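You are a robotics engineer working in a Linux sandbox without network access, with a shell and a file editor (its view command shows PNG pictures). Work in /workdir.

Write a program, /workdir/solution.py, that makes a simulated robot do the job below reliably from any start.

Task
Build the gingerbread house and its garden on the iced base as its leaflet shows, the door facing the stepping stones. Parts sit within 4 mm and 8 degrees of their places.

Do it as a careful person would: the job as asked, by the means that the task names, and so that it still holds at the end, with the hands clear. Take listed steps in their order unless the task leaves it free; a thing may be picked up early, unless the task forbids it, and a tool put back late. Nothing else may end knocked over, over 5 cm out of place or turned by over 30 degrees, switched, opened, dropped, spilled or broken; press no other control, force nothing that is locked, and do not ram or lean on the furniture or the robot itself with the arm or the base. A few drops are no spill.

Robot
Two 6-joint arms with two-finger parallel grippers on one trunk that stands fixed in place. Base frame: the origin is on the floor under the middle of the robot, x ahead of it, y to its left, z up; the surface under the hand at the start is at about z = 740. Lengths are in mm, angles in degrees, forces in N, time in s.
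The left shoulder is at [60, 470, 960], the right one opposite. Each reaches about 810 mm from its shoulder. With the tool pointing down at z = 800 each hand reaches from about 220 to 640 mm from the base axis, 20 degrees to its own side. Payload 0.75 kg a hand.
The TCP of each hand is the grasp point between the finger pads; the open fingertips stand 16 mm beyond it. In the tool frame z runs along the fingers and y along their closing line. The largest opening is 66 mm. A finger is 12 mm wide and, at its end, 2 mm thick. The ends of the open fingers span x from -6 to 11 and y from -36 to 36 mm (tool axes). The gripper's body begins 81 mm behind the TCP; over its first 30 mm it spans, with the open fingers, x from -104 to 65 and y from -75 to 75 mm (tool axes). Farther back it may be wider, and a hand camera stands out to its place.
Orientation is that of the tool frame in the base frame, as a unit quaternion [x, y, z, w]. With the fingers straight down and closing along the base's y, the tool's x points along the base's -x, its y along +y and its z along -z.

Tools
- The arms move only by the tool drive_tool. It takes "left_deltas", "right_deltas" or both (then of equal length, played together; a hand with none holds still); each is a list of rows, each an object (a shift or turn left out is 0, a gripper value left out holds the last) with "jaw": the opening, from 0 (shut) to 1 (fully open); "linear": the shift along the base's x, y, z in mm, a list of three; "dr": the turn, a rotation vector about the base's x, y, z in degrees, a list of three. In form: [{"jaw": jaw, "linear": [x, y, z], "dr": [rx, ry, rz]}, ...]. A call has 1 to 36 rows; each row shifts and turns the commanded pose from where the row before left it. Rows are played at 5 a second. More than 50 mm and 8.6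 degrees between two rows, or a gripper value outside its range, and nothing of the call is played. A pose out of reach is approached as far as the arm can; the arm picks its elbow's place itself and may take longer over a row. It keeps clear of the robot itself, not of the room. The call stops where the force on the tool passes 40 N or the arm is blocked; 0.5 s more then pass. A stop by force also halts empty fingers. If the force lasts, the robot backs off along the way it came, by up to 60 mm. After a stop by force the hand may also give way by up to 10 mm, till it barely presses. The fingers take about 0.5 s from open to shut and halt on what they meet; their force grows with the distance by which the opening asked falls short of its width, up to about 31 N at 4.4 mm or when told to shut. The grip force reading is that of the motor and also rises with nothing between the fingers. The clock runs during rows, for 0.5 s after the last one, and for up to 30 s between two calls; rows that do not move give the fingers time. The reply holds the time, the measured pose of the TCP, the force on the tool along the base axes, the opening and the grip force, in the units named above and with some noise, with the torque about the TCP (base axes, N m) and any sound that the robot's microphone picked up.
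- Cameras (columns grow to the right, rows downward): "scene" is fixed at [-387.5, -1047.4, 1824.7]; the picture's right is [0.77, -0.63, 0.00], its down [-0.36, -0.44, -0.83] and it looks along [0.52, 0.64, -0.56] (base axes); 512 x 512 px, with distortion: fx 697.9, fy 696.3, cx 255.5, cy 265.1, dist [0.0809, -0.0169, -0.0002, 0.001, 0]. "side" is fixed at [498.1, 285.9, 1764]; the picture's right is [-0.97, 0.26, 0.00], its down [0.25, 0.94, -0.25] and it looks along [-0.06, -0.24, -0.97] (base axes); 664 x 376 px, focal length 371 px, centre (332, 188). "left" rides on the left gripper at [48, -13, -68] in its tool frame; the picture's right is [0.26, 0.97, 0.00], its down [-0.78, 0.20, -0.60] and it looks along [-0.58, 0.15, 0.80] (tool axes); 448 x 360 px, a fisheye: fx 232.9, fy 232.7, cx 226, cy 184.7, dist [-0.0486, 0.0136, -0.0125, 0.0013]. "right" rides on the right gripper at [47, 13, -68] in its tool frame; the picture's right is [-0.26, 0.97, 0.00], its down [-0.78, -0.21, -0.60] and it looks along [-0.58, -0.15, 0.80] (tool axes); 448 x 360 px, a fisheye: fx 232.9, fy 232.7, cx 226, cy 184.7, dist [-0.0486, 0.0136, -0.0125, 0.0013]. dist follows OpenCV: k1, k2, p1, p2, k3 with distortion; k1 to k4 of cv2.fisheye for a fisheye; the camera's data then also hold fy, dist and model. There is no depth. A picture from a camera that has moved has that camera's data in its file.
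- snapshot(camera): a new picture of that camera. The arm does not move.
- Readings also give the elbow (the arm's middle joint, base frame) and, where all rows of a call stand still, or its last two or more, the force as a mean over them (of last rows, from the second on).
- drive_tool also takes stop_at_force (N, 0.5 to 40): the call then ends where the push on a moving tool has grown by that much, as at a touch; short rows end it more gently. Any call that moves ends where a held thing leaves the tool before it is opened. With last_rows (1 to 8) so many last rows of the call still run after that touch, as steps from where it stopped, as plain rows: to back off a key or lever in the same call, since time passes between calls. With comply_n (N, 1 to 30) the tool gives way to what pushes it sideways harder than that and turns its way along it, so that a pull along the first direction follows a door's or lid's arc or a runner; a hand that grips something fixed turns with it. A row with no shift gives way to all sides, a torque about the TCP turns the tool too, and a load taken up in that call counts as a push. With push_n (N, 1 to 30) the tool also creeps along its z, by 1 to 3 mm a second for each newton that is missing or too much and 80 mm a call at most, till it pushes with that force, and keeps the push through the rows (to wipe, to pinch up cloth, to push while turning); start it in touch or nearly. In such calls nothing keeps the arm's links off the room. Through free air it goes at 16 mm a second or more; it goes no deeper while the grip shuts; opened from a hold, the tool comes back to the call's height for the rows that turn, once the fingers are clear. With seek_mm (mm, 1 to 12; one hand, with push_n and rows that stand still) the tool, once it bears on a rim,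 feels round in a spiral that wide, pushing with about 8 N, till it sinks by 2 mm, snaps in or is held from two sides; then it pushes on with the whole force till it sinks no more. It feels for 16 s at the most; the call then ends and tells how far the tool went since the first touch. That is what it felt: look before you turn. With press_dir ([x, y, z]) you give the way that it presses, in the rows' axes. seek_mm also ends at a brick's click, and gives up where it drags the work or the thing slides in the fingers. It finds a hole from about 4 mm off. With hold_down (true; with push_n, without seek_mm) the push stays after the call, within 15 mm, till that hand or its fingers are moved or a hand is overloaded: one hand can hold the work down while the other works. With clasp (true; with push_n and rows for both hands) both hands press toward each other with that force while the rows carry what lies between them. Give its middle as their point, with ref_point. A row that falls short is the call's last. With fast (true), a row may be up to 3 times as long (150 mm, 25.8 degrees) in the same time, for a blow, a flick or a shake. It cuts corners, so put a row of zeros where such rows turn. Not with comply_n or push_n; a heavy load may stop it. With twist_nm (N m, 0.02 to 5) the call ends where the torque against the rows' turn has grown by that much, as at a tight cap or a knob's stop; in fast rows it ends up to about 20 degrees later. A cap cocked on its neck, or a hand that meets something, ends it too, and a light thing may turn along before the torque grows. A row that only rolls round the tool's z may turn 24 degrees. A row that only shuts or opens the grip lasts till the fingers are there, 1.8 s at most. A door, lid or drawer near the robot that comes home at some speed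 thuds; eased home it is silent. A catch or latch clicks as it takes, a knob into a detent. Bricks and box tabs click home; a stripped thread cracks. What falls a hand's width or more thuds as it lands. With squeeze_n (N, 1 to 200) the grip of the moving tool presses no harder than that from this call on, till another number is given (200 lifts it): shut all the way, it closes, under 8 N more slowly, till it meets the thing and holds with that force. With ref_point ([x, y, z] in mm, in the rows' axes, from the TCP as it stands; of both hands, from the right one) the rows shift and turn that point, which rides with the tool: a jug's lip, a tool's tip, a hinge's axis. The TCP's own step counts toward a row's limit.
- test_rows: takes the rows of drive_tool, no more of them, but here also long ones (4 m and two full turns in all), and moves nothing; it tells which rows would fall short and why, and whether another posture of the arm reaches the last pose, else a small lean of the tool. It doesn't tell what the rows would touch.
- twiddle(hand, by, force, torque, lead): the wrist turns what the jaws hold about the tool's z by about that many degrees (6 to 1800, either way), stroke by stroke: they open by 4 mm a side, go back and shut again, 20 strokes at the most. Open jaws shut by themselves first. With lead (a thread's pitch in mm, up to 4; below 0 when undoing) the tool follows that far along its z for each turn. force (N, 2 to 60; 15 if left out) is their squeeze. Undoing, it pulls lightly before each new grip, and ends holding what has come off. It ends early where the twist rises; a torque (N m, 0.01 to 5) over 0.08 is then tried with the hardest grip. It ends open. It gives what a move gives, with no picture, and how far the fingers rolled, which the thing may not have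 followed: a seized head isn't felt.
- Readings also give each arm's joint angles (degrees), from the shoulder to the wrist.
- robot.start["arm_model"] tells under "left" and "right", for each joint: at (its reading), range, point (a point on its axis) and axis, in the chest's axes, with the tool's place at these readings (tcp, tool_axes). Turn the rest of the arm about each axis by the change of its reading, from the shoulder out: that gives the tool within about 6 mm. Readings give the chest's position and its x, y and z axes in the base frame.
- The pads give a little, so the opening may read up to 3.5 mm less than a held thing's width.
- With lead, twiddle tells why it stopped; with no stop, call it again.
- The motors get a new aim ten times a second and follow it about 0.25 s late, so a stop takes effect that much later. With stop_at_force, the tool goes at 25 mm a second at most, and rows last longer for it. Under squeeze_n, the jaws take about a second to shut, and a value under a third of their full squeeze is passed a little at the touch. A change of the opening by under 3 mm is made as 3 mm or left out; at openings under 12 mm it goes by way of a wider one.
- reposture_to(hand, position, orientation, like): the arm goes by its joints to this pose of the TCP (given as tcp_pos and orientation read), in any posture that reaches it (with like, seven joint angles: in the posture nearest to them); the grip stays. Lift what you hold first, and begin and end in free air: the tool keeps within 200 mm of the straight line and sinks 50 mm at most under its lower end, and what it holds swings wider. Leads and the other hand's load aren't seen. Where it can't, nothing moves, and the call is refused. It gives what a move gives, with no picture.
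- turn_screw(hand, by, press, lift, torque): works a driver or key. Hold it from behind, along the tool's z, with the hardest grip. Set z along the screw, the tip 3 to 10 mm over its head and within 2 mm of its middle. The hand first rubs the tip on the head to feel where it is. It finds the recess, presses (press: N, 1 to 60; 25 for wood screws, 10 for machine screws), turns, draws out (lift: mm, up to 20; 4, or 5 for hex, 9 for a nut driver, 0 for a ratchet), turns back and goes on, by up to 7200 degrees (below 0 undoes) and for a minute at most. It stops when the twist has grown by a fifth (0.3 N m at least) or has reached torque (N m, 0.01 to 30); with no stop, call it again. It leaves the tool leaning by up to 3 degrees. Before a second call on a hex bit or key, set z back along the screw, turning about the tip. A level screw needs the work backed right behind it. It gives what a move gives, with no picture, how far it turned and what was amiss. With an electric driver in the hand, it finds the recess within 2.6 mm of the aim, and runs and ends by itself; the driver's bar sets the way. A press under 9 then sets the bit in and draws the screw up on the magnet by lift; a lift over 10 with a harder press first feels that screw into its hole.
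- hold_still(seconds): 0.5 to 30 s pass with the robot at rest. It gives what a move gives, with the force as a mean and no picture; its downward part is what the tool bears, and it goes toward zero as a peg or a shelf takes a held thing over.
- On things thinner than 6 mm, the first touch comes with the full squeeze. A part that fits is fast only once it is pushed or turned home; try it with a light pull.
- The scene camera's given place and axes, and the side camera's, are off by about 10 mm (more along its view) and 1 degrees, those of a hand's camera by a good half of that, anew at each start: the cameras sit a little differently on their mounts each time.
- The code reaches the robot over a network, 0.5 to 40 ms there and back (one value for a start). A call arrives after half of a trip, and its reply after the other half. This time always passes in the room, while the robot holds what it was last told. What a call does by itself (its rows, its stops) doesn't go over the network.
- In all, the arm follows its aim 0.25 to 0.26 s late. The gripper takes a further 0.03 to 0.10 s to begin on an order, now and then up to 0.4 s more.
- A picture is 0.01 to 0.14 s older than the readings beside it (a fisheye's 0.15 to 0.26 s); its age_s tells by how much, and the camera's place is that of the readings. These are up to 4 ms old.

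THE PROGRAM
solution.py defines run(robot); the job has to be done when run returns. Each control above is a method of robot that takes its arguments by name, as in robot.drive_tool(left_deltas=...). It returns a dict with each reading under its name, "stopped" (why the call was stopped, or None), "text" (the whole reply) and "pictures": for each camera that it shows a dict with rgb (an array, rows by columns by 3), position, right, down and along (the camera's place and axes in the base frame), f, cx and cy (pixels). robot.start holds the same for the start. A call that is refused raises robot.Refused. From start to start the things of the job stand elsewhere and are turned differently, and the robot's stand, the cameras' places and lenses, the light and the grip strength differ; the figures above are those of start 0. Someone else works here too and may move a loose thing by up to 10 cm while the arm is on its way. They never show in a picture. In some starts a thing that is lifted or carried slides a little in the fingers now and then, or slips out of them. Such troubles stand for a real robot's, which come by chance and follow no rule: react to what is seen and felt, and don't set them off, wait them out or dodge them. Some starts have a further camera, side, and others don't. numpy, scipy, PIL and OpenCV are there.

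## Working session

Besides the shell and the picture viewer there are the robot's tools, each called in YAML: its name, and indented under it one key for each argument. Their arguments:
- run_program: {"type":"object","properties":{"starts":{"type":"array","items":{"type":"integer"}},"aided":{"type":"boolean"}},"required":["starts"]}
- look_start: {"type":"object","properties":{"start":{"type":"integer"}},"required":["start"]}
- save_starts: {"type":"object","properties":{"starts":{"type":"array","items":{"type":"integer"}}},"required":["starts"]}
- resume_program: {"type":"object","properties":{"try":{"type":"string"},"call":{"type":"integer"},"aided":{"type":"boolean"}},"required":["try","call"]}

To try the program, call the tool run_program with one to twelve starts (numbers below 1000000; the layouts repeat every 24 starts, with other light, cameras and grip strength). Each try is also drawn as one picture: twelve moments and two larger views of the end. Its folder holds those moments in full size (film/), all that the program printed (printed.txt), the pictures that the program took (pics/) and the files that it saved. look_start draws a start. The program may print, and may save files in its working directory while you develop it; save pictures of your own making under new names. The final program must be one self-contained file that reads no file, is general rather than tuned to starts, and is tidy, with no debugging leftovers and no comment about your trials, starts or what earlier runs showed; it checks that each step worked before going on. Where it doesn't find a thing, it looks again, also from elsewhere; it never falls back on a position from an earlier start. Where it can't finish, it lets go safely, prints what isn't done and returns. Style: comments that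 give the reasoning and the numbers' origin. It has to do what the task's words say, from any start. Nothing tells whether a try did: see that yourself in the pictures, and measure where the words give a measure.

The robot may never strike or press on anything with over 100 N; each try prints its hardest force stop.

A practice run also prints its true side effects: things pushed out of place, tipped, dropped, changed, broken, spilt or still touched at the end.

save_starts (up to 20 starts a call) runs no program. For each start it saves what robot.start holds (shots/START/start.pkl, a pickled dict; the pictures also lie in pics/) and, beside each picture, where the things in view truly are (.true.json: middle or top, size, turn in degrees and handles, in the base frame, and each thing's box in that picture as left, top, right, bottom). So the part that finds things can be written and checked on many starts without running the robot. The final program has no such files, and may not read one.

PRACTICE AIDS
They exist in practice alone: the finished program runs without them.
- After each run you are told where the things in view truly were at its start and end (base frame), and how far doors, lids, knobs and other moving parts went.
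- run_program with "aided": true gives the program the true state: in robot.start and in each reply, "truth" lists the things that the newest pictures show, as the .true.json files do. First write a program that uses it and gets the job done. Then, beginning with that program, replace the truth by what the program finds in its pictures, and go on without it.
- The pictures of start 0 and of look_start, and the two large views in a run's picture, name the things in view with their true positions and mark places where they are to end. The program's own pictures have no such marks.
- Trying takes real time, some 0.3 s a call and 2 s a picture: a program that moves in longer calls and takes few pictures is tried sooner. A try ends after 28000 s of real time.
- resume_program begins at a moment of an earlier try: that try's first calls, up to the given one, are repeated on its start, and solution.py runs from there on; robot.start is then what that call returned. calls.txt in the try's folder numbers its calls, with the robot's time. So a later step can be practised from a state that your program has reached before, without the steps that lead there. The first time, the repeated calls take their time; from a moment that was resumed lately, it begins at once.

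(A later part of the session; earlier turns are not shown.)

```bash
cd /workdir; cat runs/019_start0/note.txt
```

```text
[   8   10   1] left 274 0.97 [ -6.38   0.29 -17.28  -2.17   4.06   0.51] base [495.32  45.34 739.77] 176.81 [0]
[  13   19   2] left 297 1.0 [-0.95 -6.26  1.45 -0.85  0.92  0.98] base [494.03  47.4  739.77] 178.07 [0]
[  16   23   3] left 306 1.0 [ 0.01 -0.29  0.1  -0.21 -0.09 -0.03] base [494.2   47.03 739.78] 177.89 [0]
[  19   28   4] left 249 1.0 [-0.45  0.7   0.24 -0.21  0.11  0.09] base [494.53  47.07 740.19] 177.95 [0]
[  23   34   5] left 288 1.0 [-0.05  0.26  0.17 -0.04  0.12  0.05] base [494.54  46.89 740.05] 177.95 [0]
[  26   37   6] left 282 1.0 [-0.04  0.16  0.04 -0.03  0.04 -0.09] base [494.46  46.83 740.13] 177.93 [0]
[  30   44   7] left 304 1.0 [-0.09  0.08 -0.26 -0.4   0.22 -0.  ] base [494.41  46.7  740.12] 177.92 [0]
[  35   51   8] right 292 1.0 [ 3.85 16.53 13.58 -1.13  0.19 -0.36] base [499.28  51.79 740.16] 178.58 [0]
[  45   68   9] right 292 0.99 [-4.21 -3.22  1.06  0.19 -0.17  0.39] base [501.06  53.67 740.2 ] 178.82 [0]
[  48   73  10] right 291 1.0 [-1.46  0.26 -0.4  -0.35  0.07 -0.09] base [500.16  52.77 739.85] 178.64 [0]
[  52   78  11] right 309 1.0 [-0.17 -0.03  0.35  0.04  0.01 -0.02] base [500.12  52.75 739.92] 178.62 [0]
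[  56   85  12] right 258 1.0 [ 0.13 -0.01 -0.27  0.18 -0.02 -0.02] base [500.27  52.96 740.01] 178.63 [0]
[  60   92  13] right 264 1.0 [-0.76 -0.44 -0.02 -0.12 -0.06  0.11] base [500.61  53.32 739.79] 178.65 [0]
[  63   95  14] right 296 1.0 [-0.05  0.34 -0.2  -0.05 -0.01 -0.03] base [500.63  53.34 739.73] 178.65 [0]
[  63   95  14] worst 2.0592613533965025 cost 23.689593495047568 [ -0.85  -0.25   0.1    3.01   0.99   3.55  -0.79  -0.61 -14.34  -0.62   0.32   0.01   0.2    0.15   0.06  -1.53   1.73  -0.49   3.54   2.37   6.52  -0.06   0.1   -0.04
  -0.27] [array([0.98, 1.  , 1.01], dtype=float32), array([0.96, 1.  , 1.03], dtype=float32)]
[  63   95  14] sd [0.04 0.09 0.09 0.03 0.05 0.58 0.65 0.32 0.38 0.06 0.35 0.46 0.04 0.09 0.09 0.03 0.04 0.58 0.52 0.38 0.44 0.05 0.35 0.47 0.53 0.41 0.4  0.08]
[  65   98  15] look (500, -40)
[  67  101  16] look (290, -40)
[  70  105  17] look (660, -130)
[  72  108  18] look (660, -360)
[  75  112  19] look (470, -230)
[  77  115  20] look (480, -420)
[  79  118  21] look (280, -330)
[  81  121  22] look (270, 260)
[  84  124  23] look (430, 260)
[  86  128  24] look (610, 260)
[  86  128  24] end; waited 82 cpu 5 calls 78
```

```bash
cd /workdir; ls src tmp; wc -l src/*
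```

```text
 CAL.pkl world is shifted (-4,-3,-.6) from truth (gauge), otherwise the constant-offset model holds globally.
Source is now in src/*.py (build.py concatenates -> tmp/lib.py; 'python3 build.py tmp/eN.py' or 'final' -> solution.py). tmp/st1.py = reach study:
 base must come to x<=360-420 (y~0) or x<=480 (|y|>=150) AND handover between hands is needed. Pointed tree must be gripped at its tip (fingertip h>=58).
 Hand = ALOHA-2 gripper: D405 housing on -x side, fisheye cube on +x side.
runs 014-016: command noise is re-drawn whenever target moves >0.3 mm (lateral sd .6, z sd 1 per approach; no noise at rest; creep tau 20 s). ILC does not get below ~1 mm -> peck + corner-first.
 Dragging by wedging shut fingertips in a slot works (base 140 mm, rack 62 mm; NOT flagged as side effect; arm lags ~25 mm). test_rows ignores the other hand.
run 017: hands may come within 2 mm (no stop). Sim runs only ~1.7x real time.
src:
a_maths.py
b_kin.py
c_shapes.py
d_edges.py
e_vision.py
f_arm.py
g_bench.py
h_calibrate.py
i_survey.py

tmp:
CAL.pkl
D.pkl
RC.pkl
a.png
all0.png
all1.png
an6.py
an6b.py
an6c.py
an6d.py
an8.py
an9.py
b.png
ba.py
ba2.py
ba3.py
cal0.py
cam.py
chk.py
chk2.py
dbg.py
e1.py
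e10.py
e11.py
e12.py
e13.py
e2.py
e3.py
e4.py
e5.py
e6.py
e7.py
e8.py
e9.py
e9b.py
est.py
ex.py
fake.py
fr.py
kfit.py
kfit2.py
kin.py
lib.py
lib_extra.py
log.pkl
lst.py
m1.py
m2.py
m3.py
m4.py
m5.py
m6.py
note.txt
plot.py
s0_left.png
s0_right.png
s0_scene.png
s0_side.png
show.py
st1.py
vt1.py
  122 src/a_maths.py
   65 src/b_kin.py
  183 src/c_shapes.py
   88 src/d_edges.py
  271 src/e_vision.py
  129 src/f_arm.py
  161 src/g_bench.py
   59 src/h_calibrate.py
   70 src/i_survey.py
 1148 total
```

```bash
cd /workdir; cat src/a_*.py src/b_*.py src/c_*.py
```

```text
"""Build the gingerbread house and its garden on the iced base, in the leaflet's order.

Units are mm, degrees and N. A pose is a 4x4 matrix; most helpers take whole stacks of them.
"""
import itertools

import cv2
import numpy as np
from scipy.optimize import least_squares
from scipy.spatial.transform import Rotation

TABLE = 740.0   # height of the table top, from the task
X, Y, Z = np.eye(3)


class Trouble(Exception):
    """A step did not work out; the caller looks again and tries anew."""


# ---------------------------------------------------------------------------------------------
# Poses
# ---------------------------------------------------------------------------------------------

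def shift(x=0.0, y=0.0, z=0.0):
    x, y, z = np.broadcast_arrays(x, y, z)
    pose = np.tile(np.eye(4), x.shape + (1, 1))
    pose[..., :3, 3] = np.stack([x, y, z], -1)
    return pose


def turn(axis, angle):
    """Rotation about axis 0, 1 or 2 (x, y or z)."""
    angle = np.radians(angle)
    pose = np.tile(np.eye(4), np.shape(angle) + (1, 1))
    i, j = (axis + 1) % 3, (axis + 2) % 3
    pose[..., i, i] = pose[..., j, j] = np.cos(angle)
    pose[..., j, i] = np.sin(angle)
    pose[..., i, j] = -np.sin(angle)
    return pose


def flat(x, y, yaw, z=TABLE):
    return shift(x, y, z) @ turn(2, yaw)


def inverse(pose):
    out = np.array(pose)
    out[..., :3, :3] = np.swapaxes(pose[..., :3, :3], -1, -2)
    out[..., :3, 3] = -np.einsum('...ij,...j->...i', out[..., :3, :3], pose[..., :3, 3])
    return out


def apply(pose, points):
    """Points (n, 3) carried by one pose or by each pose of a stack; a single point works too."""
    points = np.asarray(points, float)
    if points.ndim == 1:
        return pose[..., :3, :3] @ points + pose[..., :3, 3]
    return points @ np.swapaxes(pose[..., :3, :3], -1, -2) + pose[..., None, :3, 3]


def nudge(step):
    """The pose for a shift step[:3] and a rotation vector step[3:]."""
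    pose = shift(*step[:3])
    pose[:3, :3] = cv2.Rodrigues(np.radians(np.array(step[3:], float)))[0]
    return pose


def difference(a, b):
    """Shift and rotation vector, in the outer frame's axes, that lead from pose a to pose b."""
    rotation = Rotation.from_matrix(b[:3, :3] @ a[:3, :3].T).as_rotvec(degrees=True)
    return np.r_[b[:3, 3] - a[:3, 3], rotation]


def moved(pose, step):
    """The pose shifted by step[:3] and turned about its own origin by step[3:] (outer axes)."""
    out = np.array(pose)
    out[..., :3, 3] += step[:3]
    if len(step) > 3:
        out[..., :3, :3] = nudge(step)[:3, :3] @ pose[..., :3, :3]
    return out


def raised(pose, height):
    return moved(pose, height * Z)


def norm(v):
    return np.linalg.norm(v, axis=-1)


def unit(v):
    return v / np.maximum(norm(v), 1e-9)[..., None]


def angle_between(a, b):
    return np.degrees(np.arccos(np.clip((unit(a) * unit(b)).sum(-1), -1, 1)))


def heading(v):
    return np.degrees(np.arctan2(v[..., 1], v[..., 0]))


def yaw_of(pose):
    return heading(pose[..., :3, 0])


def wrap(angle):
    return (angle + 180.0) % 360.0 - 180.0


def grid(*axes):
    """All combinations of the axes' values, as one flat array per axis."""
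    return [a.ravel() for a in np.meshgrid(*axes, indexing='ij')]


def span(low, high, step):
    return np.arange(low, high + step / 2, step)


def aim(bearing, tilt=0.0, roll=0.0):
    """Tool orientation: fingers `tilt` off straight down, pointing out along `bearing`."""
    return turn(2, bearing) @ turn(1, 180.0 - np.asarray(tilt)) @ turn(2, roll)


# ---------------------------------------------------------------------------------------------
# Kinematics (link lengths and joint ranges as robot.start["arm_model"] gives them)
# ---------------------------------------------------------------------------------------------

UPPER_ARM = np.array([59.55, 0.0, 300.0])
FOREARM, HAND = 300.0, 199.74
# The ranges less a few degrees, since a reading can be 4 degrees off the true angle. The wrist
# stays bent by 14 degrees or more: straight, it is singular and the two rolls would whirl.
JOINT_LOW = np.array([-100.0, -75.0, 14.0, -150.0, 14.0, -168.0])
JOINT_HIGH = np.array([170.0, 66.0, 170.0, 150.0, 120.0, 168.0])


class Chain:
    """One arm's joints: waist, shoulder, elbow, forearm roll, wrist bend, tool roll."""

    def __init__(self, name):
        self.sign = 1.0 if name == 'right' else -1.0
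        self.shoulder = np.array([60.0, -470.0 * self.sign, 960.0])

    def links(self, q):
        """The frame after each joint, and last the tool's."""
        q = np.moveaxis(np.asarray(q, float), -1, 0)
        frames = [shift(*self.shoulder) @ turn(2, self.sign * q[0])]
        for step in (turn(1, q[1]), shift(*UPPER_ARM) @ turn(1, q[2]),
                     shift(z=FOREARM) @ turn(2, self.sign * q[3]), turn(1, q[4]),
                     turn(2, self.sign * q[5]), shift(z=HAND)):
            frames.append(frames[-1] @ step)
        return frames

    def forward(self, q):
        return self.links(q)[-1]

    def jacobian(self, q, point=None):
        """Shift (mm) of a point on the tool and turn (degrees), per degree of each joint."""
        frames = self.links(q)
        point = frames[-1][:3, 3] if point is None else point
        axes = np.array([f[:3, k] * (self.sign if k == 2 else 1.0)
                         for f, k in zip(frames, (2, 1, 1, 2, 1, 2))])
        levers = point - np.array([f[:3, 3] for f in frames[:6]])
        return np.vstack([np.radians(np.cross(axes, levers)).T, axes.T])

    def solve(self, pose):
        """Joint angles (elbow up) for tool poses; beyond reach the elbow comes out straight."""
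        wrist = pose[..., :3, 3] - HAND * pose[..., :3, 2] - self.shoulder
        upper, far = norm(UPPER_ARM), norm(wrist)
        crank = np.degrees(np.arctan2(UPPER_ARM[0], UPPER_ARM[2]))

        def corner(a, b, opposite):
            cosine = (a * a + b * b - opposite * opposite) / (2 * a * b)
            return np.degrees(np.arccos(np.clip(cosine, -1, 1)))

        waist = heading(wrist)
        shoulder = angle_between(wrist, Z) - corner(upper, far, FOREARM) - crank
        elbow = 180.0 - corner(upper, FOREARM, far) + crank
        rest = inverse(turn(2, waist) @ turn(1, shoulder + elbow)) @ pose
        return np.stack([self.sign * waist, shoulder, elbow, self.sign * heading(rest[..., :3, 2]),
                         angle_between(rest[..., :3, 2], Z),
                         self.sign * np.degrees(np.arctan2(rest[..., 2, 1], -rest[..., 2, 0]))], -1)

    def slack(self, pose):
        """Degrees left to the nearest joint limit; below 0 the pose is out of reach."""
        q = self.solve(pose)
        return np.minimum(q - JOINT_LOW - [0, 0, 6, 0, 0, 0], JOINT_HIGH - q).min(-1)


# ---------------------------------------------------------------------------------------------
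# The kit's shapes, measured on close-up pictures of its parts
# ---------------------------------------------------------------------------------------------

class Solid:
    """An outline in x and z, either `thick` along y or, without that, spun about z."""
    CELL, RIM = 0.5, 60.0   # the distance map's cell size and how far it extends past the outline

    def __init__(self, half, thick=None):
        half = np.array(half, float)
        self.half, self.thick = half, thick
        self.outline = np.vstack([half, [p * [-1, 1] for p in half[::-1] if p[0] > 0]])
        self.low, high = self.outline.min(0) - self.RIM, self.outline.max(0) + self.RIM
        inside = np.zeros(np.ceil((high - self.low) / self.CELL).astype(int)[::-1], np.uint8)
        corners = np.round((self.outline - self.low) / self.CELL * 16).astype(np.int32)
        cv2.fillPoly(inside, [corners], 1, shift=4)
        outward, inward = (cv2.distanceTransform(m, cv2.DIST_L2, 5) for m in (1 - inside, inside))
        self.map = (outward - np.maximum(inward - 1, 0)) * self.CELL
        width, bottom, top = half[:, 0].max(), half[:, 1].min(), half[:, 1].max()
        self.centre = np.array([0.0, 0.0, (bottom + top) / 2])
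        self.size = np.array([width, thick / 2 if thick else width, (top - bottom) / 2])

    def planar(self, x, z):
        """Distance from the outline, negative inside; never more than about RIM."""
        rows, columns = self.map.shape
        i = np.clip((z - self.low[1]) / self.CELL + 0.5, 0, rows - 1).astype(np.intp)
        j = np.clip((x - self.low[0]) / self.CELL + 0.5, 0, columns - 1).astype(np.intp)
        return self.map[i, j]

    def distance(self, p):
        if self.thick is None:
            return self.planar(np.hypot(p[..., 0], p[..., 1]), p[..., 2])
        a, b = self.planar(p[..., 0], p[..., 2]), np.abs(p[..., 1]) - self.thick / 2
        return np.hypot(np.maximum(a, 0), np.maximum(b, 0)) + np.minimum(np.maximum(a, b), 0)


def box(x, y, z):
    return Solid([(x / 2, 0), (x / 2, z)], y)


# Each kind is a list of solids in one frame: origin in the middle of its underside, z up.
BALL, BALL_RADIUS = 51.5, 11.5   # a lollipop's ball: height of its middle over the stick's end
SOLIDS = {
    'wall': [Solid([(54, 0), (54, 60), (45.6, 60), (44.1, 57), (44.1, 32), (35.9, 32), (35.9, 57),
                    (34.4, 60)], 7)],
    'window gable': [Solid([(36.4, 0), (37.9, 3), (37.9, 23.3), (46.1, 23.3), (46.1, 3), (47.6, 0),
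                            (55.5, 0), (55.5, 20), (59.5, 34), (66.8, 42.5), (61.5, 46),
                            (56, 42.3), (0, 90)], 7)],
    'footed tree': [Solid([(15, 0), (15, 9), (26, 9), (15.5, 31), (20.3, 31), (11, 49.5),
                           (15, 49.5), (8.5, 66), (3.6, 53), (3.6, 38)], 6)],
    'pointed tree': [Solid([(3.6, 29.5), (3.6, 3), (5.1, 0), (26, 0), (15.5, 22), (20.3, 22),
                            (11, 40.5), (15, 40.5), (0, 74)], 6)],
    'fence': [Solid([(25, 0), (25, 32), (19.35, 38), (13.7, 32), (13.7, 21), (5.65, 21),
                     (5.65, 32), (0, 38)], 6)],
    'roof': [box(73, 120, 6), Solid([(9.3, 6), (9.3, 20), (6.5, 25), (0, 31)])],
    'candy stick': [Solid([(4.5, -56), (4.5, 56)])],
    'lollipop': [Solid([(1.2, 0), (2.3, 1.5)] + [
        (BALL_RADIUS * np.sin(a), BALL - BALL_RADIUS * np.cos(a))
        for a in np.linspace(0.2, np.pi, 16)])],
    'stem': [Solid([(3.6, 0), (3.6, 9), (8.6, 9), (9.3, 14), (6.3, 33), (3.8, 33), (3.8, 40),
                    (2.3, 42.6)])],
    'cap': [Solid([(14.5, 0), (13.6, 5), (9, 13)])],
    'base': [box(268, 200, 2), box(256, 188, 18)],
    'rack': [box(277, 198, 16)],
    'block': [box(80, 194, 20)],
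}
SOLIDS['door gable'] = [Solid([(0, 39), (6.3, 37.3), (10.8, 32.8), (12.5, 26.5), (12.5, 0)]
                              + [tuple(p) for p in SOLIDS['window gable'][0].half], 7)]
PLATES = ('wall', 'window gable', 'door gable', 'footed tree', 'pointed tree', 'fence')

# The base: x toward the trees, -y toward the fences. Slots (x, y, size in x and y) and holes
# (x, y, radius) are 9 mm deep and leave a part 0.6 mm of play to each side.
BASE_TOP, SLOT_DEPTH = 18.0, 9.0
SLOTS = [(-77, 28, 8.2, 109.3), (7, 28, 8.2, 109.3), (90, 57, 31.3, 7.2), (90, -18, 31.3, 7.2),
         (-95, -81, 51.3, 7.2), (30, -81, 51.3, 7.2), (92, -81, 51.3, 7.2)]
HOLES = [(-85, -52, 2.8), (2, -52, 2.8), (43, -47, 4.4)]
STONES = [(-35, -30, 6.1), (-39, -46, 6.1), (-32, -62, 6.1), (-35, -80, 6.1)]
SUNK = BASE_TOP - SLOT_DEPTH
PITCH = 40.4   # of the gables' slopes
# A roof lies on the slopes with its eave in the gables' hooks, scallops hanging down.
ROOF_SEAT = shift(56, 0, BASE_TOP + 42.3) @ turn(1, PITCH) @ shift(-36.5)

# The leaflet, picture by picture: what goes where on the base. The order within a picture is free.
LEAFLET = [
    [('wall', flat(x, 28, 90, SUNK)) for x in (-77, 7)],
    [('window gable', flat(-35, 68, 0, BASE_TOP)), ('door gable', flat(-35, -12, 0, BASE_TOP))],
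    [('roof', flat(-35, 28, yaw, 0) @ ROOF_SEAT) for yaw in (0, 180)],
    [('candy stick', shift(-35, 28, BASE_TOP + 97) @ turn(0, 90))],
    [('footed tree', flat(90, y, 0, SUNK)) for y in (57, -18)],
    [('pointed tree', flat(90, y, 90, BASE_TOP)) for y in (57, -18)],
    [('stem', shift(43, -47, SUNK))] + [('lollipop', shift(x, -52, SUNK)) for x in (-85, 2)],
    [('cap', shift(43, -47, SUNK + 33))],
    [('fence', flat(x, -81, 0, SUNK)) for x in (-95, 30, 92)],
]


class Thing:
    """Something on the table or in a hand."""

    def __init__(self, kind, pose):
        self.kind, self.pose = kind, pose
        self.seat = None   # once built in: its pose on the base
        solids = SOLIDS[kind]
        low = np.min([solid.centre - solid.size for solid in solids], axis=0)
        high = np.max([solid.centre + solid.size for solid in solids], axis=0)
        self.middle, self.size = (low + high) / 2, (high - low) / 2

    @property
    def centre(self):
        return apply(self.pose, self.middle)

    def distance(self, points, within=55.0):
        """From the surface, negative inside; past `within` the bounding box stands in for it."""
        local = (points - self.pose[:3, 3]) @ self.pose[:3, :3]
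        out = norm(np.maximum(np.abs(local - self.middle) - self.size, 0))
        near = out < within
        out[near] = np.min([solid.distance(local[near]) for solid in SOLIDS[self.kind]], axis=0)
        return out


# ---------------------------------------------------------------------------------------------
# The hand as a cloud of balls (x, y, z, radius in the tool frame)
# ---------------------------------------------------------------------------------------------

TIP_X, TIP_Z, TIP_HALF = 3.3, 15.5, 5.4   # middle and half width of a fingertip's edge


def finger_balls():
    """A finger is a wedge that widens by 0.3 and thickens by 0.36 mm for each mm from its tip."""
    balls = []
    for depth in (1, 3, 6, 10, 14, 19, 25, 32, 40, 50, 60, 72, 85):
        grown = min(depth, 68)
        radius, half = 1 + 0.14 * grown, TIP_HALF + 0.3 * grown
        for x in np.linspace(radius - half, half - radius, 4):
            balls.append((TIP_X - 0.03 * grown + x, 0.08 * grown + radius, TIP_Z - depth, radius))
    return np.array(balls)


FINGER = finger_balls()
BODY = np.array([(0, y, -97, 21) for y in span(-57, 57, 19)]                     # rail
                + [(0, 0, z, 34) for z in (-125, -160, -195)]                    # motor, wrist
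                + [(-45, 0, -122, 20), (-80, -6, -116, 26), (-80, 6, -116, 26)]  # housing
                + [(50, y, -73, 14) for y in (-13, 13)] + [(35, 0, -95, 16)])    # camera


def hand_balls(gap):
    finger = FINGER + [0, gap / 2, 0, 0]
    return np.vstack([finger, finger * [1, -1, 1, 1], BODY])


def carried(pose, balls):
    points = apply(pose, balls[:, :3])
    return np.concatenate([points, np.broadcast_to(balls[:, 3:], points.shape[:-1] + (1,))], -1)


def part_balls(solid):
    """Balls along a solid's rim, or along its axis if it is round."""
    if solid.thick is None:
        heights = np.linspace(solid.half[0, 1], solid.half[-1, 1], 14)[1:-1]
        return np.c_[0 * heights, 0 * heights, heights, np.interp(heights, *solid.half.T[::-1])]
    points, normals = along(np.vstack([solid.outline, solid.outline[:1]]), 14)
    radius = min(solid.size)
    if solid.size[2] == radius:   # a slab that lies flat
        x, y = grid(*(np.linspace(radius - s, s - radius, 6) for s in solid.size[:2]))
        return np.c_[x, y, 0 * x + radius, 0 * x + radius]
    return np.insert(points - radius * normals, [1, 2], [0, radius], axis=1)


def along(corners, step):
    """Points along an open, anticlockwise 2D polyline, each with its outward normal."""
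    points, normals = [], []
    for a, b in zip(corners[:-1], corners[1:]):
        count = max(1, round(norm(b - a) / step))
        points += [a + (b - a) * (k + 0.5) / count for k in range(count)]
        normals += [unit(b - a)[::-1] * [1, -1]] * count
    return np.array(points), np.array(normals)


FOREARM_BALLS = np.array([(0, 0, z, 38.0) for z in span(0, 300, 37.5)])
PART_BALLS = {kind: np.vstack([part_balls(solid) for solid in solids])
              for kind, solids in SOLIDS.items()}
```

```bash
cd /workdir; cat src/d_*.py src/e_*.py
```

```text
# ---------------------------------------------------------------------------------------------
# The edges by which each kind shows in a picture
# ---------------------------------------------------------------------------------------------
# An edge sample is a row of ten numbers: a point, two unit vectors and a flag. On a solid the
# vectors are the normals of the faces that meet there, and the sample shows where the camera sees
# just one of them. With the flag set it is painted on a face: the vectors are that face's normal
# and the way out of the coloured patch.

def samples(points, first, second, painted=False):
    points, first, second = (a.reshape(-1, 3) for a in np.broadcast_arrays(points, first, second))
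    return np.c_[points, first, second, np.full(len(points), float(painted))]


def solid_edges(solid, step=3.5):
    if solid.thick:
        loop = np.vstack([solid.outline, solid.outline[:1]])
        points, normals = (np.insert(a, 1, 0, axis=1) for a in along(loop, step))
        corners, sides = np.insert(solid.outline, 1, 0, axis=1), along(loop, 1e6)[1]
        sides = np.insert(sides, 1, 0, axis=1)
        return np.vstack([row for side in (Y, -Y) for row in (
            samples(points + side * solid.thick / 2, normals, side),
            samples(corners + side * solid.thick / 5, sides, np.roll(sides, 1, axis=0)))])

    def spun(flat_points, offset=0.0):
        return apply(turn(2, span(0, 345, 15) + offset), np.insert(flat_points, 1, 0, axis=1))

    points, normals = along(solid.half, step)
    sides = np.vstack([[0, -1], along(solid.half, 1e6)[1], [0, 1]])
    rims = solid.half[:, 0] > 2
    return np.vstack([samples(spun(points), spun(normals, -7.5), spun(normals, 7.5)),
                      samples(spun(solid.half[rims]), spun(sides[:-1][rims]),
                              spun(sides[1:][rims]))[::2]])


def opening_edges(corners, height, step):
    """The rim of a slot, hole or stone in a level face whose colour lies outside it."""
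    points, normals = along(np.vstack([corners, corners[:1]]), step)
    return samples(np.insert(points, 2, height, axis=1), Z, -np.insert(normals, 2, 0, axis=1), True)


def slot_edges(x, y, length, width, height):
    corners = np.array([(1, -1), (1, 1), (-1, 1), (-1, -1)]) * [length / 2, width / 2] + [x, y]
    return opening_edges(corners, height, 4.0 if max(length, width) < 60 else 7.0)


def hole_edges(x, y, radius, height):
    corners = apply(turn(2, span(0, 324, 36)), X * radius / np.cos(np.radians(18)))[:, :2]
    return opening_edges(corners + [x, y], height, 1e6)


def top_edges(solid, step):
    edges = solid_edges(solid, step)
    return edges[edges[:, 2] > solid.half[:, 1].max() - 0.1]


def scallop_edges():
    """A roof's icing: four rows of six arcs, 2.2 mm wide, that bulge toward the eave."""
    row, arc, phase = grid((-28.5, -12, 4.5, 21), span(-47, 47, 18.8), (-0.3, -0.1, 0.1, 0.3))
    points = np.c_[row + 10.5 * np.cos(np.pi * phase), arc + 18.8 * phase, 0 * row + 6.8]
    out = unit(np.c_[0 * row + 18.8, 10.5 * np.pi * np.sin(np.pi * phase), 0 * row])
    return np.vstack([samples(points + 1.1 * side * out, Z, side * out, True) for side in (1, -1)])


def lollipop_edges():
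    edges = solid_edges(SOLIDS['lollipop'][0])
    on_ball = edges[:, 2] > BALL - BALL_RADIUS + 1
    return {'orange': edges[on_ball], 'white': edges[~on_ball]}


RACK_TOP, RACK_SLOTS = 16.0, span(-123, 123, 41)
BAND = 112 / 11   # the candy stick's eleven bands are red and white by turns
EDGES = {kind: {colour: solid_edges(SOLIDS[kind][0], step)} for kind, colour, step in (
    ('wall', 'ginger', 5), ('window gable', 'ginger', 5), ('door gable', 'ginger', 5),
    ('footed tree', 'green', 3.5), ('pointed tree', 'green', 3.5), ('fence', 'cocoa', 3.5),
    ('stem', 'cream', 2.5), ('cap', 'red', 2.5))}
EDGES['lollipop'] = lollipop_edges()
EDGES['roof'] = {'ginger': solid_edges(SOLIDS['roof'][0], 7), 'white': scallop_edges()}
EDGES['candy stick'] = {'red': np.vstack([
    solid_edges(Solid([(4.5, z - BAND / 2), (4.5, z + BAND / 2)]))
    for z in BAND * span(-5, 5, 2)])}
EDGES['base'] = {'white': np.vstack([top_edges(SOLIDS['base'][1], 12)]
                                    + [slot_edges(*slot, BASE_TOP) for slot in SLOTS]
                                    + [hole_edges(*hole, BASE_TOP) for hole in HOLES + STONES])}
EDGES['rack'] = {'wood': np.vstack([top_edges(SOLIDS['rack'][0], 14)] + [
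    slot_edges(x, 0, 8.2, 186, RACK_TOP) for x in RACK_SLOTS])}
EDGES['block'] = {'wood': solid_edges(SOLIDS['block'][0], 7)}


# ---------------------------------------------------------------------------------------------
# Pictures
# ---------------------------------------------------------------------------------------------

# A colour is a list of limits (a, b, l, c): each asks that a ln(R/G) + b ln(G/B) + l ln(G/level)
# + c be positive, and is met in full at 0.5. `level` is the green of the table in that picture.
COLOURS = {
    'white': [(0, -1.3, 1.3, 0.2)],
    'wood': [(0, -1, 1.2, 1.0)],
    'ginger': [(6, 0, 0, -3.2)],
    'green': [(-3, 0, 0, 0.2)],
    'cocoa': [(0, 0, -2, -1.2)],
    'orange': [(4, 0, 0, -2.6)],
    'red': [(3, 0, 0, -2.6)],
    'cream': [(0, -2, 2, 0.6)],
}


class View:
    """One picture of a hand camera, with the camera's pose (x right, y down, z along)."""
    FIELD = 57.0   # degrees off the axis at which the fisheye's round picture ends

    def __init__(self, picture, pose, hands):
        self.rgb, self.pose, self.hands = np.float32(picture['rgb']), pose, hands
        self.focal = np.array([picture['f'], picture['fy']])
        self.middle = np.array([picture['cx'], picture['cy']])
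        self.lens = [*picture['dist'][3::-1], 1.0]
        self.balance = np.ones(3, np.float32)
        self.maps = {}

    @property
    def eye(self):
        return self.pose[:3, 3]

    def project(self, points):
        local = (points - self.eye) @ self.pose[:3, :3]
        sideways = norm(local[..., :2]) + 1e-9
        angle = np.minimum(np.arctan2(sideways, local[..., 2]), 1.3)
        scale = angle * np.polyval(self.lens, angle ** 2) / sideways
        return local[..., :2] * scale[..., None] * self.focal + self.middle

    def frames(self, points):
        """Which points fall within the picture, a few pixels from its border."""
        pixels = self.project(points)
        return ((angle_between(points - self.eye, self.pose[:3, 2]) < self.FIELD)
                & (pixels > 4).all(-1) & (pixels < np.array(self.rgb.shape[1::-1]) - 5).all(-1))

    def shows(self, points, things=()):
        return self.frames(points) & in_sight(self.eye, points, self.hands, things)

    def tints(self):
        """ln(R/G), ln(G/B) and ln(G/level) for each pixel; the 6 keeps dark grain quiet."""
        logs = np.log(cv2.GaussianBlur(self.rgb, (0, 0), 0.6) * self.balance + 6)
        red, green, blue = np.moveaxis(logs, -1, 0)
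        wooden = (green - blue > 0.25) & (red - green > 0.15) & (red - green < 0.5)
        level = np.percentile(green[wooden], 60) if wooden.mean() > 0.01 else np.log(110)
        return np.dstack([red - green, green - blue, green - level])

    def likeness(self, colour):
        """How much each pixel looks like that colour, from 0 to 1."""
        if 'tints' not in self.maps:
            self.maps['tints'] = self.tints()
        if colour not in self.maps:
            limits = np.float32(COLOURS[colour])
            worst = (self.maps['tints'] @ limits[:, :3].T + limits[:, 3]).min(-1)
            self.maps[colour] = np.clip(worst + 0.5, 0, 1)
        return self.maps[colour]

    def slope(self, colour, blur):
        """The gradient of the blurred likeness, scaled to 1 across a clean edge."""
        smooth = cv2.GaussianBlur(self.likeness(colour), (0, 0), blur)
        return np.dstack(np.gradient(smooth)[::-1]) * np.float32(2.5 * np.hypot(blur, 1))


def in_sight(eye, points, balls, things):
    """Which points the eye sees past the balls (the arms) and the things."""
    reach = norm(eye - points)
    way = (eye - points) / reach[:, None]
    centres = balls[:, :3] - eye
    depth = np.clip(-way @ centres.T, 0, reach[:, None])
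    miss = (centres ** 2).sum(1) + depth * (depth + 2 * way @ centres.T)
    free = (miss > (balls[:, 3] + 1) ** 2).all(1)
    steps = np.r_[span(1.5, 30, 1.5), span(34, 150, 4)]   # finer than the thinnest plate
    for thing in things:
        nearest = np.clip(((thing.centre - points) * way).sum(1), 0, reach)[:, None] * way + points
        rays = np.flatnonzero(free & (norm(nearest - thing.centre) < norm(thing.size)))
        if len(rays):
            marched = points[rays, None] + way[rays, None] * steps[:, None]
            free[rays] = (thing.distance(marched, 0.5) > -0.3).all(1)
    return free


def sample(image, pixels):
    pixels = np.float32(pixels)
    return cv2.remap(image, pixels[..., 0], pixels[..., 1], cv2.INTER_LINEAR,
                     borderMode=cv2.BORDER_REPLICATE)


def showing(edges, eye):
    """The edge samples that face an eye: their points, the ways out across them, their courses."""
    points, first, second, painted = edges[:, :3], edges[:, 3:6], edges[:, 6:9], edges[:, 9] > 0
    sight = unit(eye - points)
    a, b = (first * sight).sum(1, keepdims=True), (second * sight).sum(1, keepdims=True)
    out = unit(np.sign(a) * (a * second - b * first))
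    keep = np.where(painted, a[:, 0] > 0.3, (a * b)[:, 0] < 0)
    return points[keep], out[keep], unit(np.cross(out, sight))[keep]


class Trace:
    """Where one colour's edges of a thing should lie in one view, and how they move with it."""

    def __init__(self, view, colour, thing, pivot, others):
        self.view, self.colour = view, colour
        eye = apply(inverse(thing.pose), view.eye)
        points, out, course = showing(EDGES[thing.kind][colour], eye)
        points = apply(thing.pose, points)
        out, course = out @ thing.pose[:3, :3].T, course @ thing.pose[:3, :3].T
        seen = view.shows(points + 0.8 * out, [thing, *others])
        points, out, course = points[seen], out[seen], course[seen]
        self.points, self.pixels = points, view.project(points)
        self.course = unit(view.project(points + 0.1 * course) - self.pixels)
        self.out = self.course[:, ::-1] * [1, -1]
        self.out *= np.sign(((view.project(points + 0.1 * out) - self.pixels) * self.out).sum(1)
                            )[:, None]
        axes = pivot[:3, :3].T[:, None]
        levers = np.radians(np.cross(axes, points - pivot[:3, 3]))
        moves = np.concatenate([axes + 0 * points, levers])
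        self.motion = (view.project(points + 0.1 * moves) - self.pixels) / 0.1   # (6, n, 2)

    def agreement(self, steps, slope):
        """For each small step of the thing, the colour's summed fall across the edges."""
        pixels = self.pixels + np.tensordot(steps, self.motion, 1)
        return -(sample(slope, pixels) * np.float32(self.out)).sum((1, 2))

    def offsets(self, reach):
        """Pixels outward to the likeliest edge on each sample's normal, and how sure each is."""
        ticks = span(-reach - 2, reach + 2, 0.5)
        line = self.pixels[:, None] + ticks[:, None] * self.out[:, None]
        rgb = sum(sample(self.view.rgb, line + k * self.course[:, None]) for k in (-1, 0, 1)) / 3
        like = sample(self.view.likeness(self.colour), line)
        contrast = norm(rgb[:, 3:] - rgb[:, :-3])   # over 1.5 px, about the lens's blur
        contrast = (contrast[:, 1:] + contrast[:, :-1])[:, 2:-2] / 2
        inner, outer = like[:, :-8] / 2 + like[:, 1:-7] / 2, like[:, 8:] / 2 + like[:, 7:-1] / 2
        # The colour should end here; a mere change of shade within it counts for less.
        fitting = np.clip(0.25 * inner + 1.5 * (inner - outer), 0, 1)
        best = np.clip((np.sqrt(contrast) * fitting).argmax(1), 1, contrast.shape[1] - 2)
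        rows = np.arange(len(best))
        for _ in range(2):   # the colours choose the edge, the contrast's peak places it
            best = np.clip(best - 1 + np.argmax([contrast[rows, best + k] for k in (-1, 0, 1)], 0),
                           1, contrast.shape[1] - 2)
        before, peak, after = (contrast[rows, best + k] for k in (-1, 0, 1))
        fraction = 0.5 * (before - after) / np.minimum(before - 2 * peak + after, -1e-6)
        sure = fitting[rows, best] * np.clip(peak / 20 - 0.25, 0, 1) * (np.abs(fraction) <= 0.5)
        return ticks[4:-4][best] + 0.5 * np.clip(fraction, -0.5, 0.5), sure


class Fit:
    """A thing's pose, fitted to pictures from a guess.

    `spread` tells how far off the guess may be, as six deviations along and about the axes of
    `pivot`. The result has `pose`, `count` (edge samples in sight), `match` (the share of them
    that lie on a fitting edge) and `information` (what the pictures tell of the six values).
    """

    def __init__(self, kind, guess, views, spread, others=(), pivot=None):
        self.thing, self.guess, self.views, self.others = Thing(kind, guess), guess, views, others
        self.pivot = guess @ shift(*self.thing.middle) if pivot is None else pivot
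        self.spread, self.step = np.array(spread, float), np.zeros(6)
        self.count, self.match, self.information = 0, 0.0, np.zeros((6, 6))
        self.search()
        for reach in (3.0, 2.0, 1.5):
            self.refine(reach)

    @property
    def pose(self):
        return self.pivot @ nudge(self.step) @ inverse(self.pivot) @ self.guess

    @property
    def doubt(self):
        return np.sqrt(np.diag(np.linalg.inv(self.information + np.diag(self.spread ** -2))))

    def traces(self):
        self.thing.pose = self.pose
        pivot = self.pivot @ shift(*self.step[:3])
        traces = [Trace(view, colour, self.thing, pivot, self.others)
                  for view in self.views for colour in EDGES[self.thing.kind]]
        return [trace for trace in traces if len(trace.pixels)]

    def search(self):
        """Try many steps, then ever closer ones around the best, on ever sharper pictures."""
        random = np.random.default_rng(0)
        for blur, shares in ((3.0, (1.0, 0.45, 0.25)), (1.2, (0.2, 0.1, 0.05))):
            traces, best = self.traces(), np.zeros((1, 6))
            count = sum(len(trace.pixels) for trace in traces)
            if not count:
                return
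            slopes = [trace.view.slope(trace.colour, blur) for trace in traces]
            for share in shares:
                size = 1200 if share == 1 else 300
                steps = np.vstack([best, best[random.integers(len(best), size=size)]
                                   + random.normal(size=(size, 6)) * self.spread * share])
                score = sum(t.agreement(steps, slope) for t, slope in zip(traces, slopes)) / count
                score -= 0.003 * (((self.step + steps) / self.spread) ** 2).sum(1)
                best = steps[np.argsort(-score)[:12]]
            self.step = self.step + best[0]

    def refine(self, reach):
        traces = self.traces()
        self.count, self.match = sum(len(trace.pixels) for trace in traces), 0.0
        if self.count < 8:
            return
        offsets, sure = np.hstack([trace.offsets(reach) for trace in traces])
        rates = np.hstack([(trace.motion * trace.out).sum(-1) for trace in traces]).T
        prior, change = np.diag(self.spread ** -2), np.zeros(6)
        for _ in range(6):
            # Errors of neighbouring samples go together, so each counts as if good to 0.6 px.
            weights = sure / (1 + ((offsets - rates @ change) / (0.35 * reach)) ** 2) / 0.6 ** 2
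            self.information = rates.T @ (rates * weights[:, None])
            change = np.linalg.solve(self.information + prior,
                                     rates.T @ (weights * offsets) - prior @ self.step)
        self.step = self.step + change
        self.match = np.mean(np.minimum(2 * sure, 1) * (np.abs(offsets - rates @ change) < 1.0))


def sweep(kind, rest, views, others=(), count=3):
    """Likely poses, best first, for a thing that lies as in pose `rest`, anywhere on the table.

    The views are laid onto the level of its edges and matched with those edges at every yaw.
    """
    size = norm(Thing(kind, rest).size)
    cell = 3.0 if size > 90 else 1.6
    xs, ys = span(120, 860, cell), span(-600, 560, cell)
    marks = {}
    for colour, edges in EDGES[kind].items():
        points, out, _ = showing(edges, apply(inverse(rest), rest[:3, 3] + [30, 20, 3000]))
        marks[colour] = apply(rest, points), out @ rest[:3, :3].T
    level = np.median(np.vstack([points for points, _ in marks.values()])[:, 2])
    ground = np.stack(np.broadcast_arrays(xs, ys[:, None], level), -1)
    coarse = ground[::4, ::4]
    total, maps = 1e-9, dict.fromkeys(marks, 0.0)
    for view in views:
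        # Near and steep views show the most, and smear upright things the least.
        weight = ((view.eye[2] - level) * 250 / norm(coarse - view.eye) ** 2) ** 4
        weight *= view.shows(coarse.reshape(-1, 3), others).reshape(weight.shape)
        weight, pixels = (cv2.warpAffine(np.float32(a), np.eye(2, 3) * 4, ground.shape[1::-1],
                                         borderMode=cv2.BORDER_REPLICATE)
                          for a in (weight, view.project(coarse)))
        total = total + weight
        for colour in maps:
            maps[colour] = maps[colour] + weight * sample(view.likeness(colour), pixels)
    half = int(size / cell) + 4
    best, best_yaw = np.zeros(ground.shape[:2], np.float32), np.zeros(ground.shape[:2])
    maps = {colour: cv2.GaussianBlur(maps[colour] / total, (0, 0), 0.8) for colour in maps}
    is_round = SOLIDS[kind][0].thick is None and abs(rest[2, 2]) > 0.99
    for yaw in [0] if is_round else np.linspace(0, 360, int(2.6 * size / cell), endpoint=False):
        score = 0.0
        for colour, (points, out) in marks.items():
            stencil = np.zeros((2 * half + 1,) * 2, np.float32)
            for side in (1, -1):
                spots = np.int32(np.round(apply(turn(2, yaw), points / cell - side * out))) + half
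                np.add.at(stencil, (spots[:, 1], spots[:, 0]), side / len(spots) / len(marks))
            score = score + cv2.filter2D(maps[colour], -1, stencil)
        best_yaw[score > best], best = yaw, np.maximum(best, score)
    poses = []
    while len(poses) < count and best.max() > 0.04:
        row, column = np.unravel_index(best.argmax(), best.shape)
        poses.append(flat(xs[column], ys[row], best_yaw[row, column], 0) @ rest)
        cv2.circle(best, (int(column), int(row)), int(min(size / 2, 30) / cell), 0, -1)
    return poses
```

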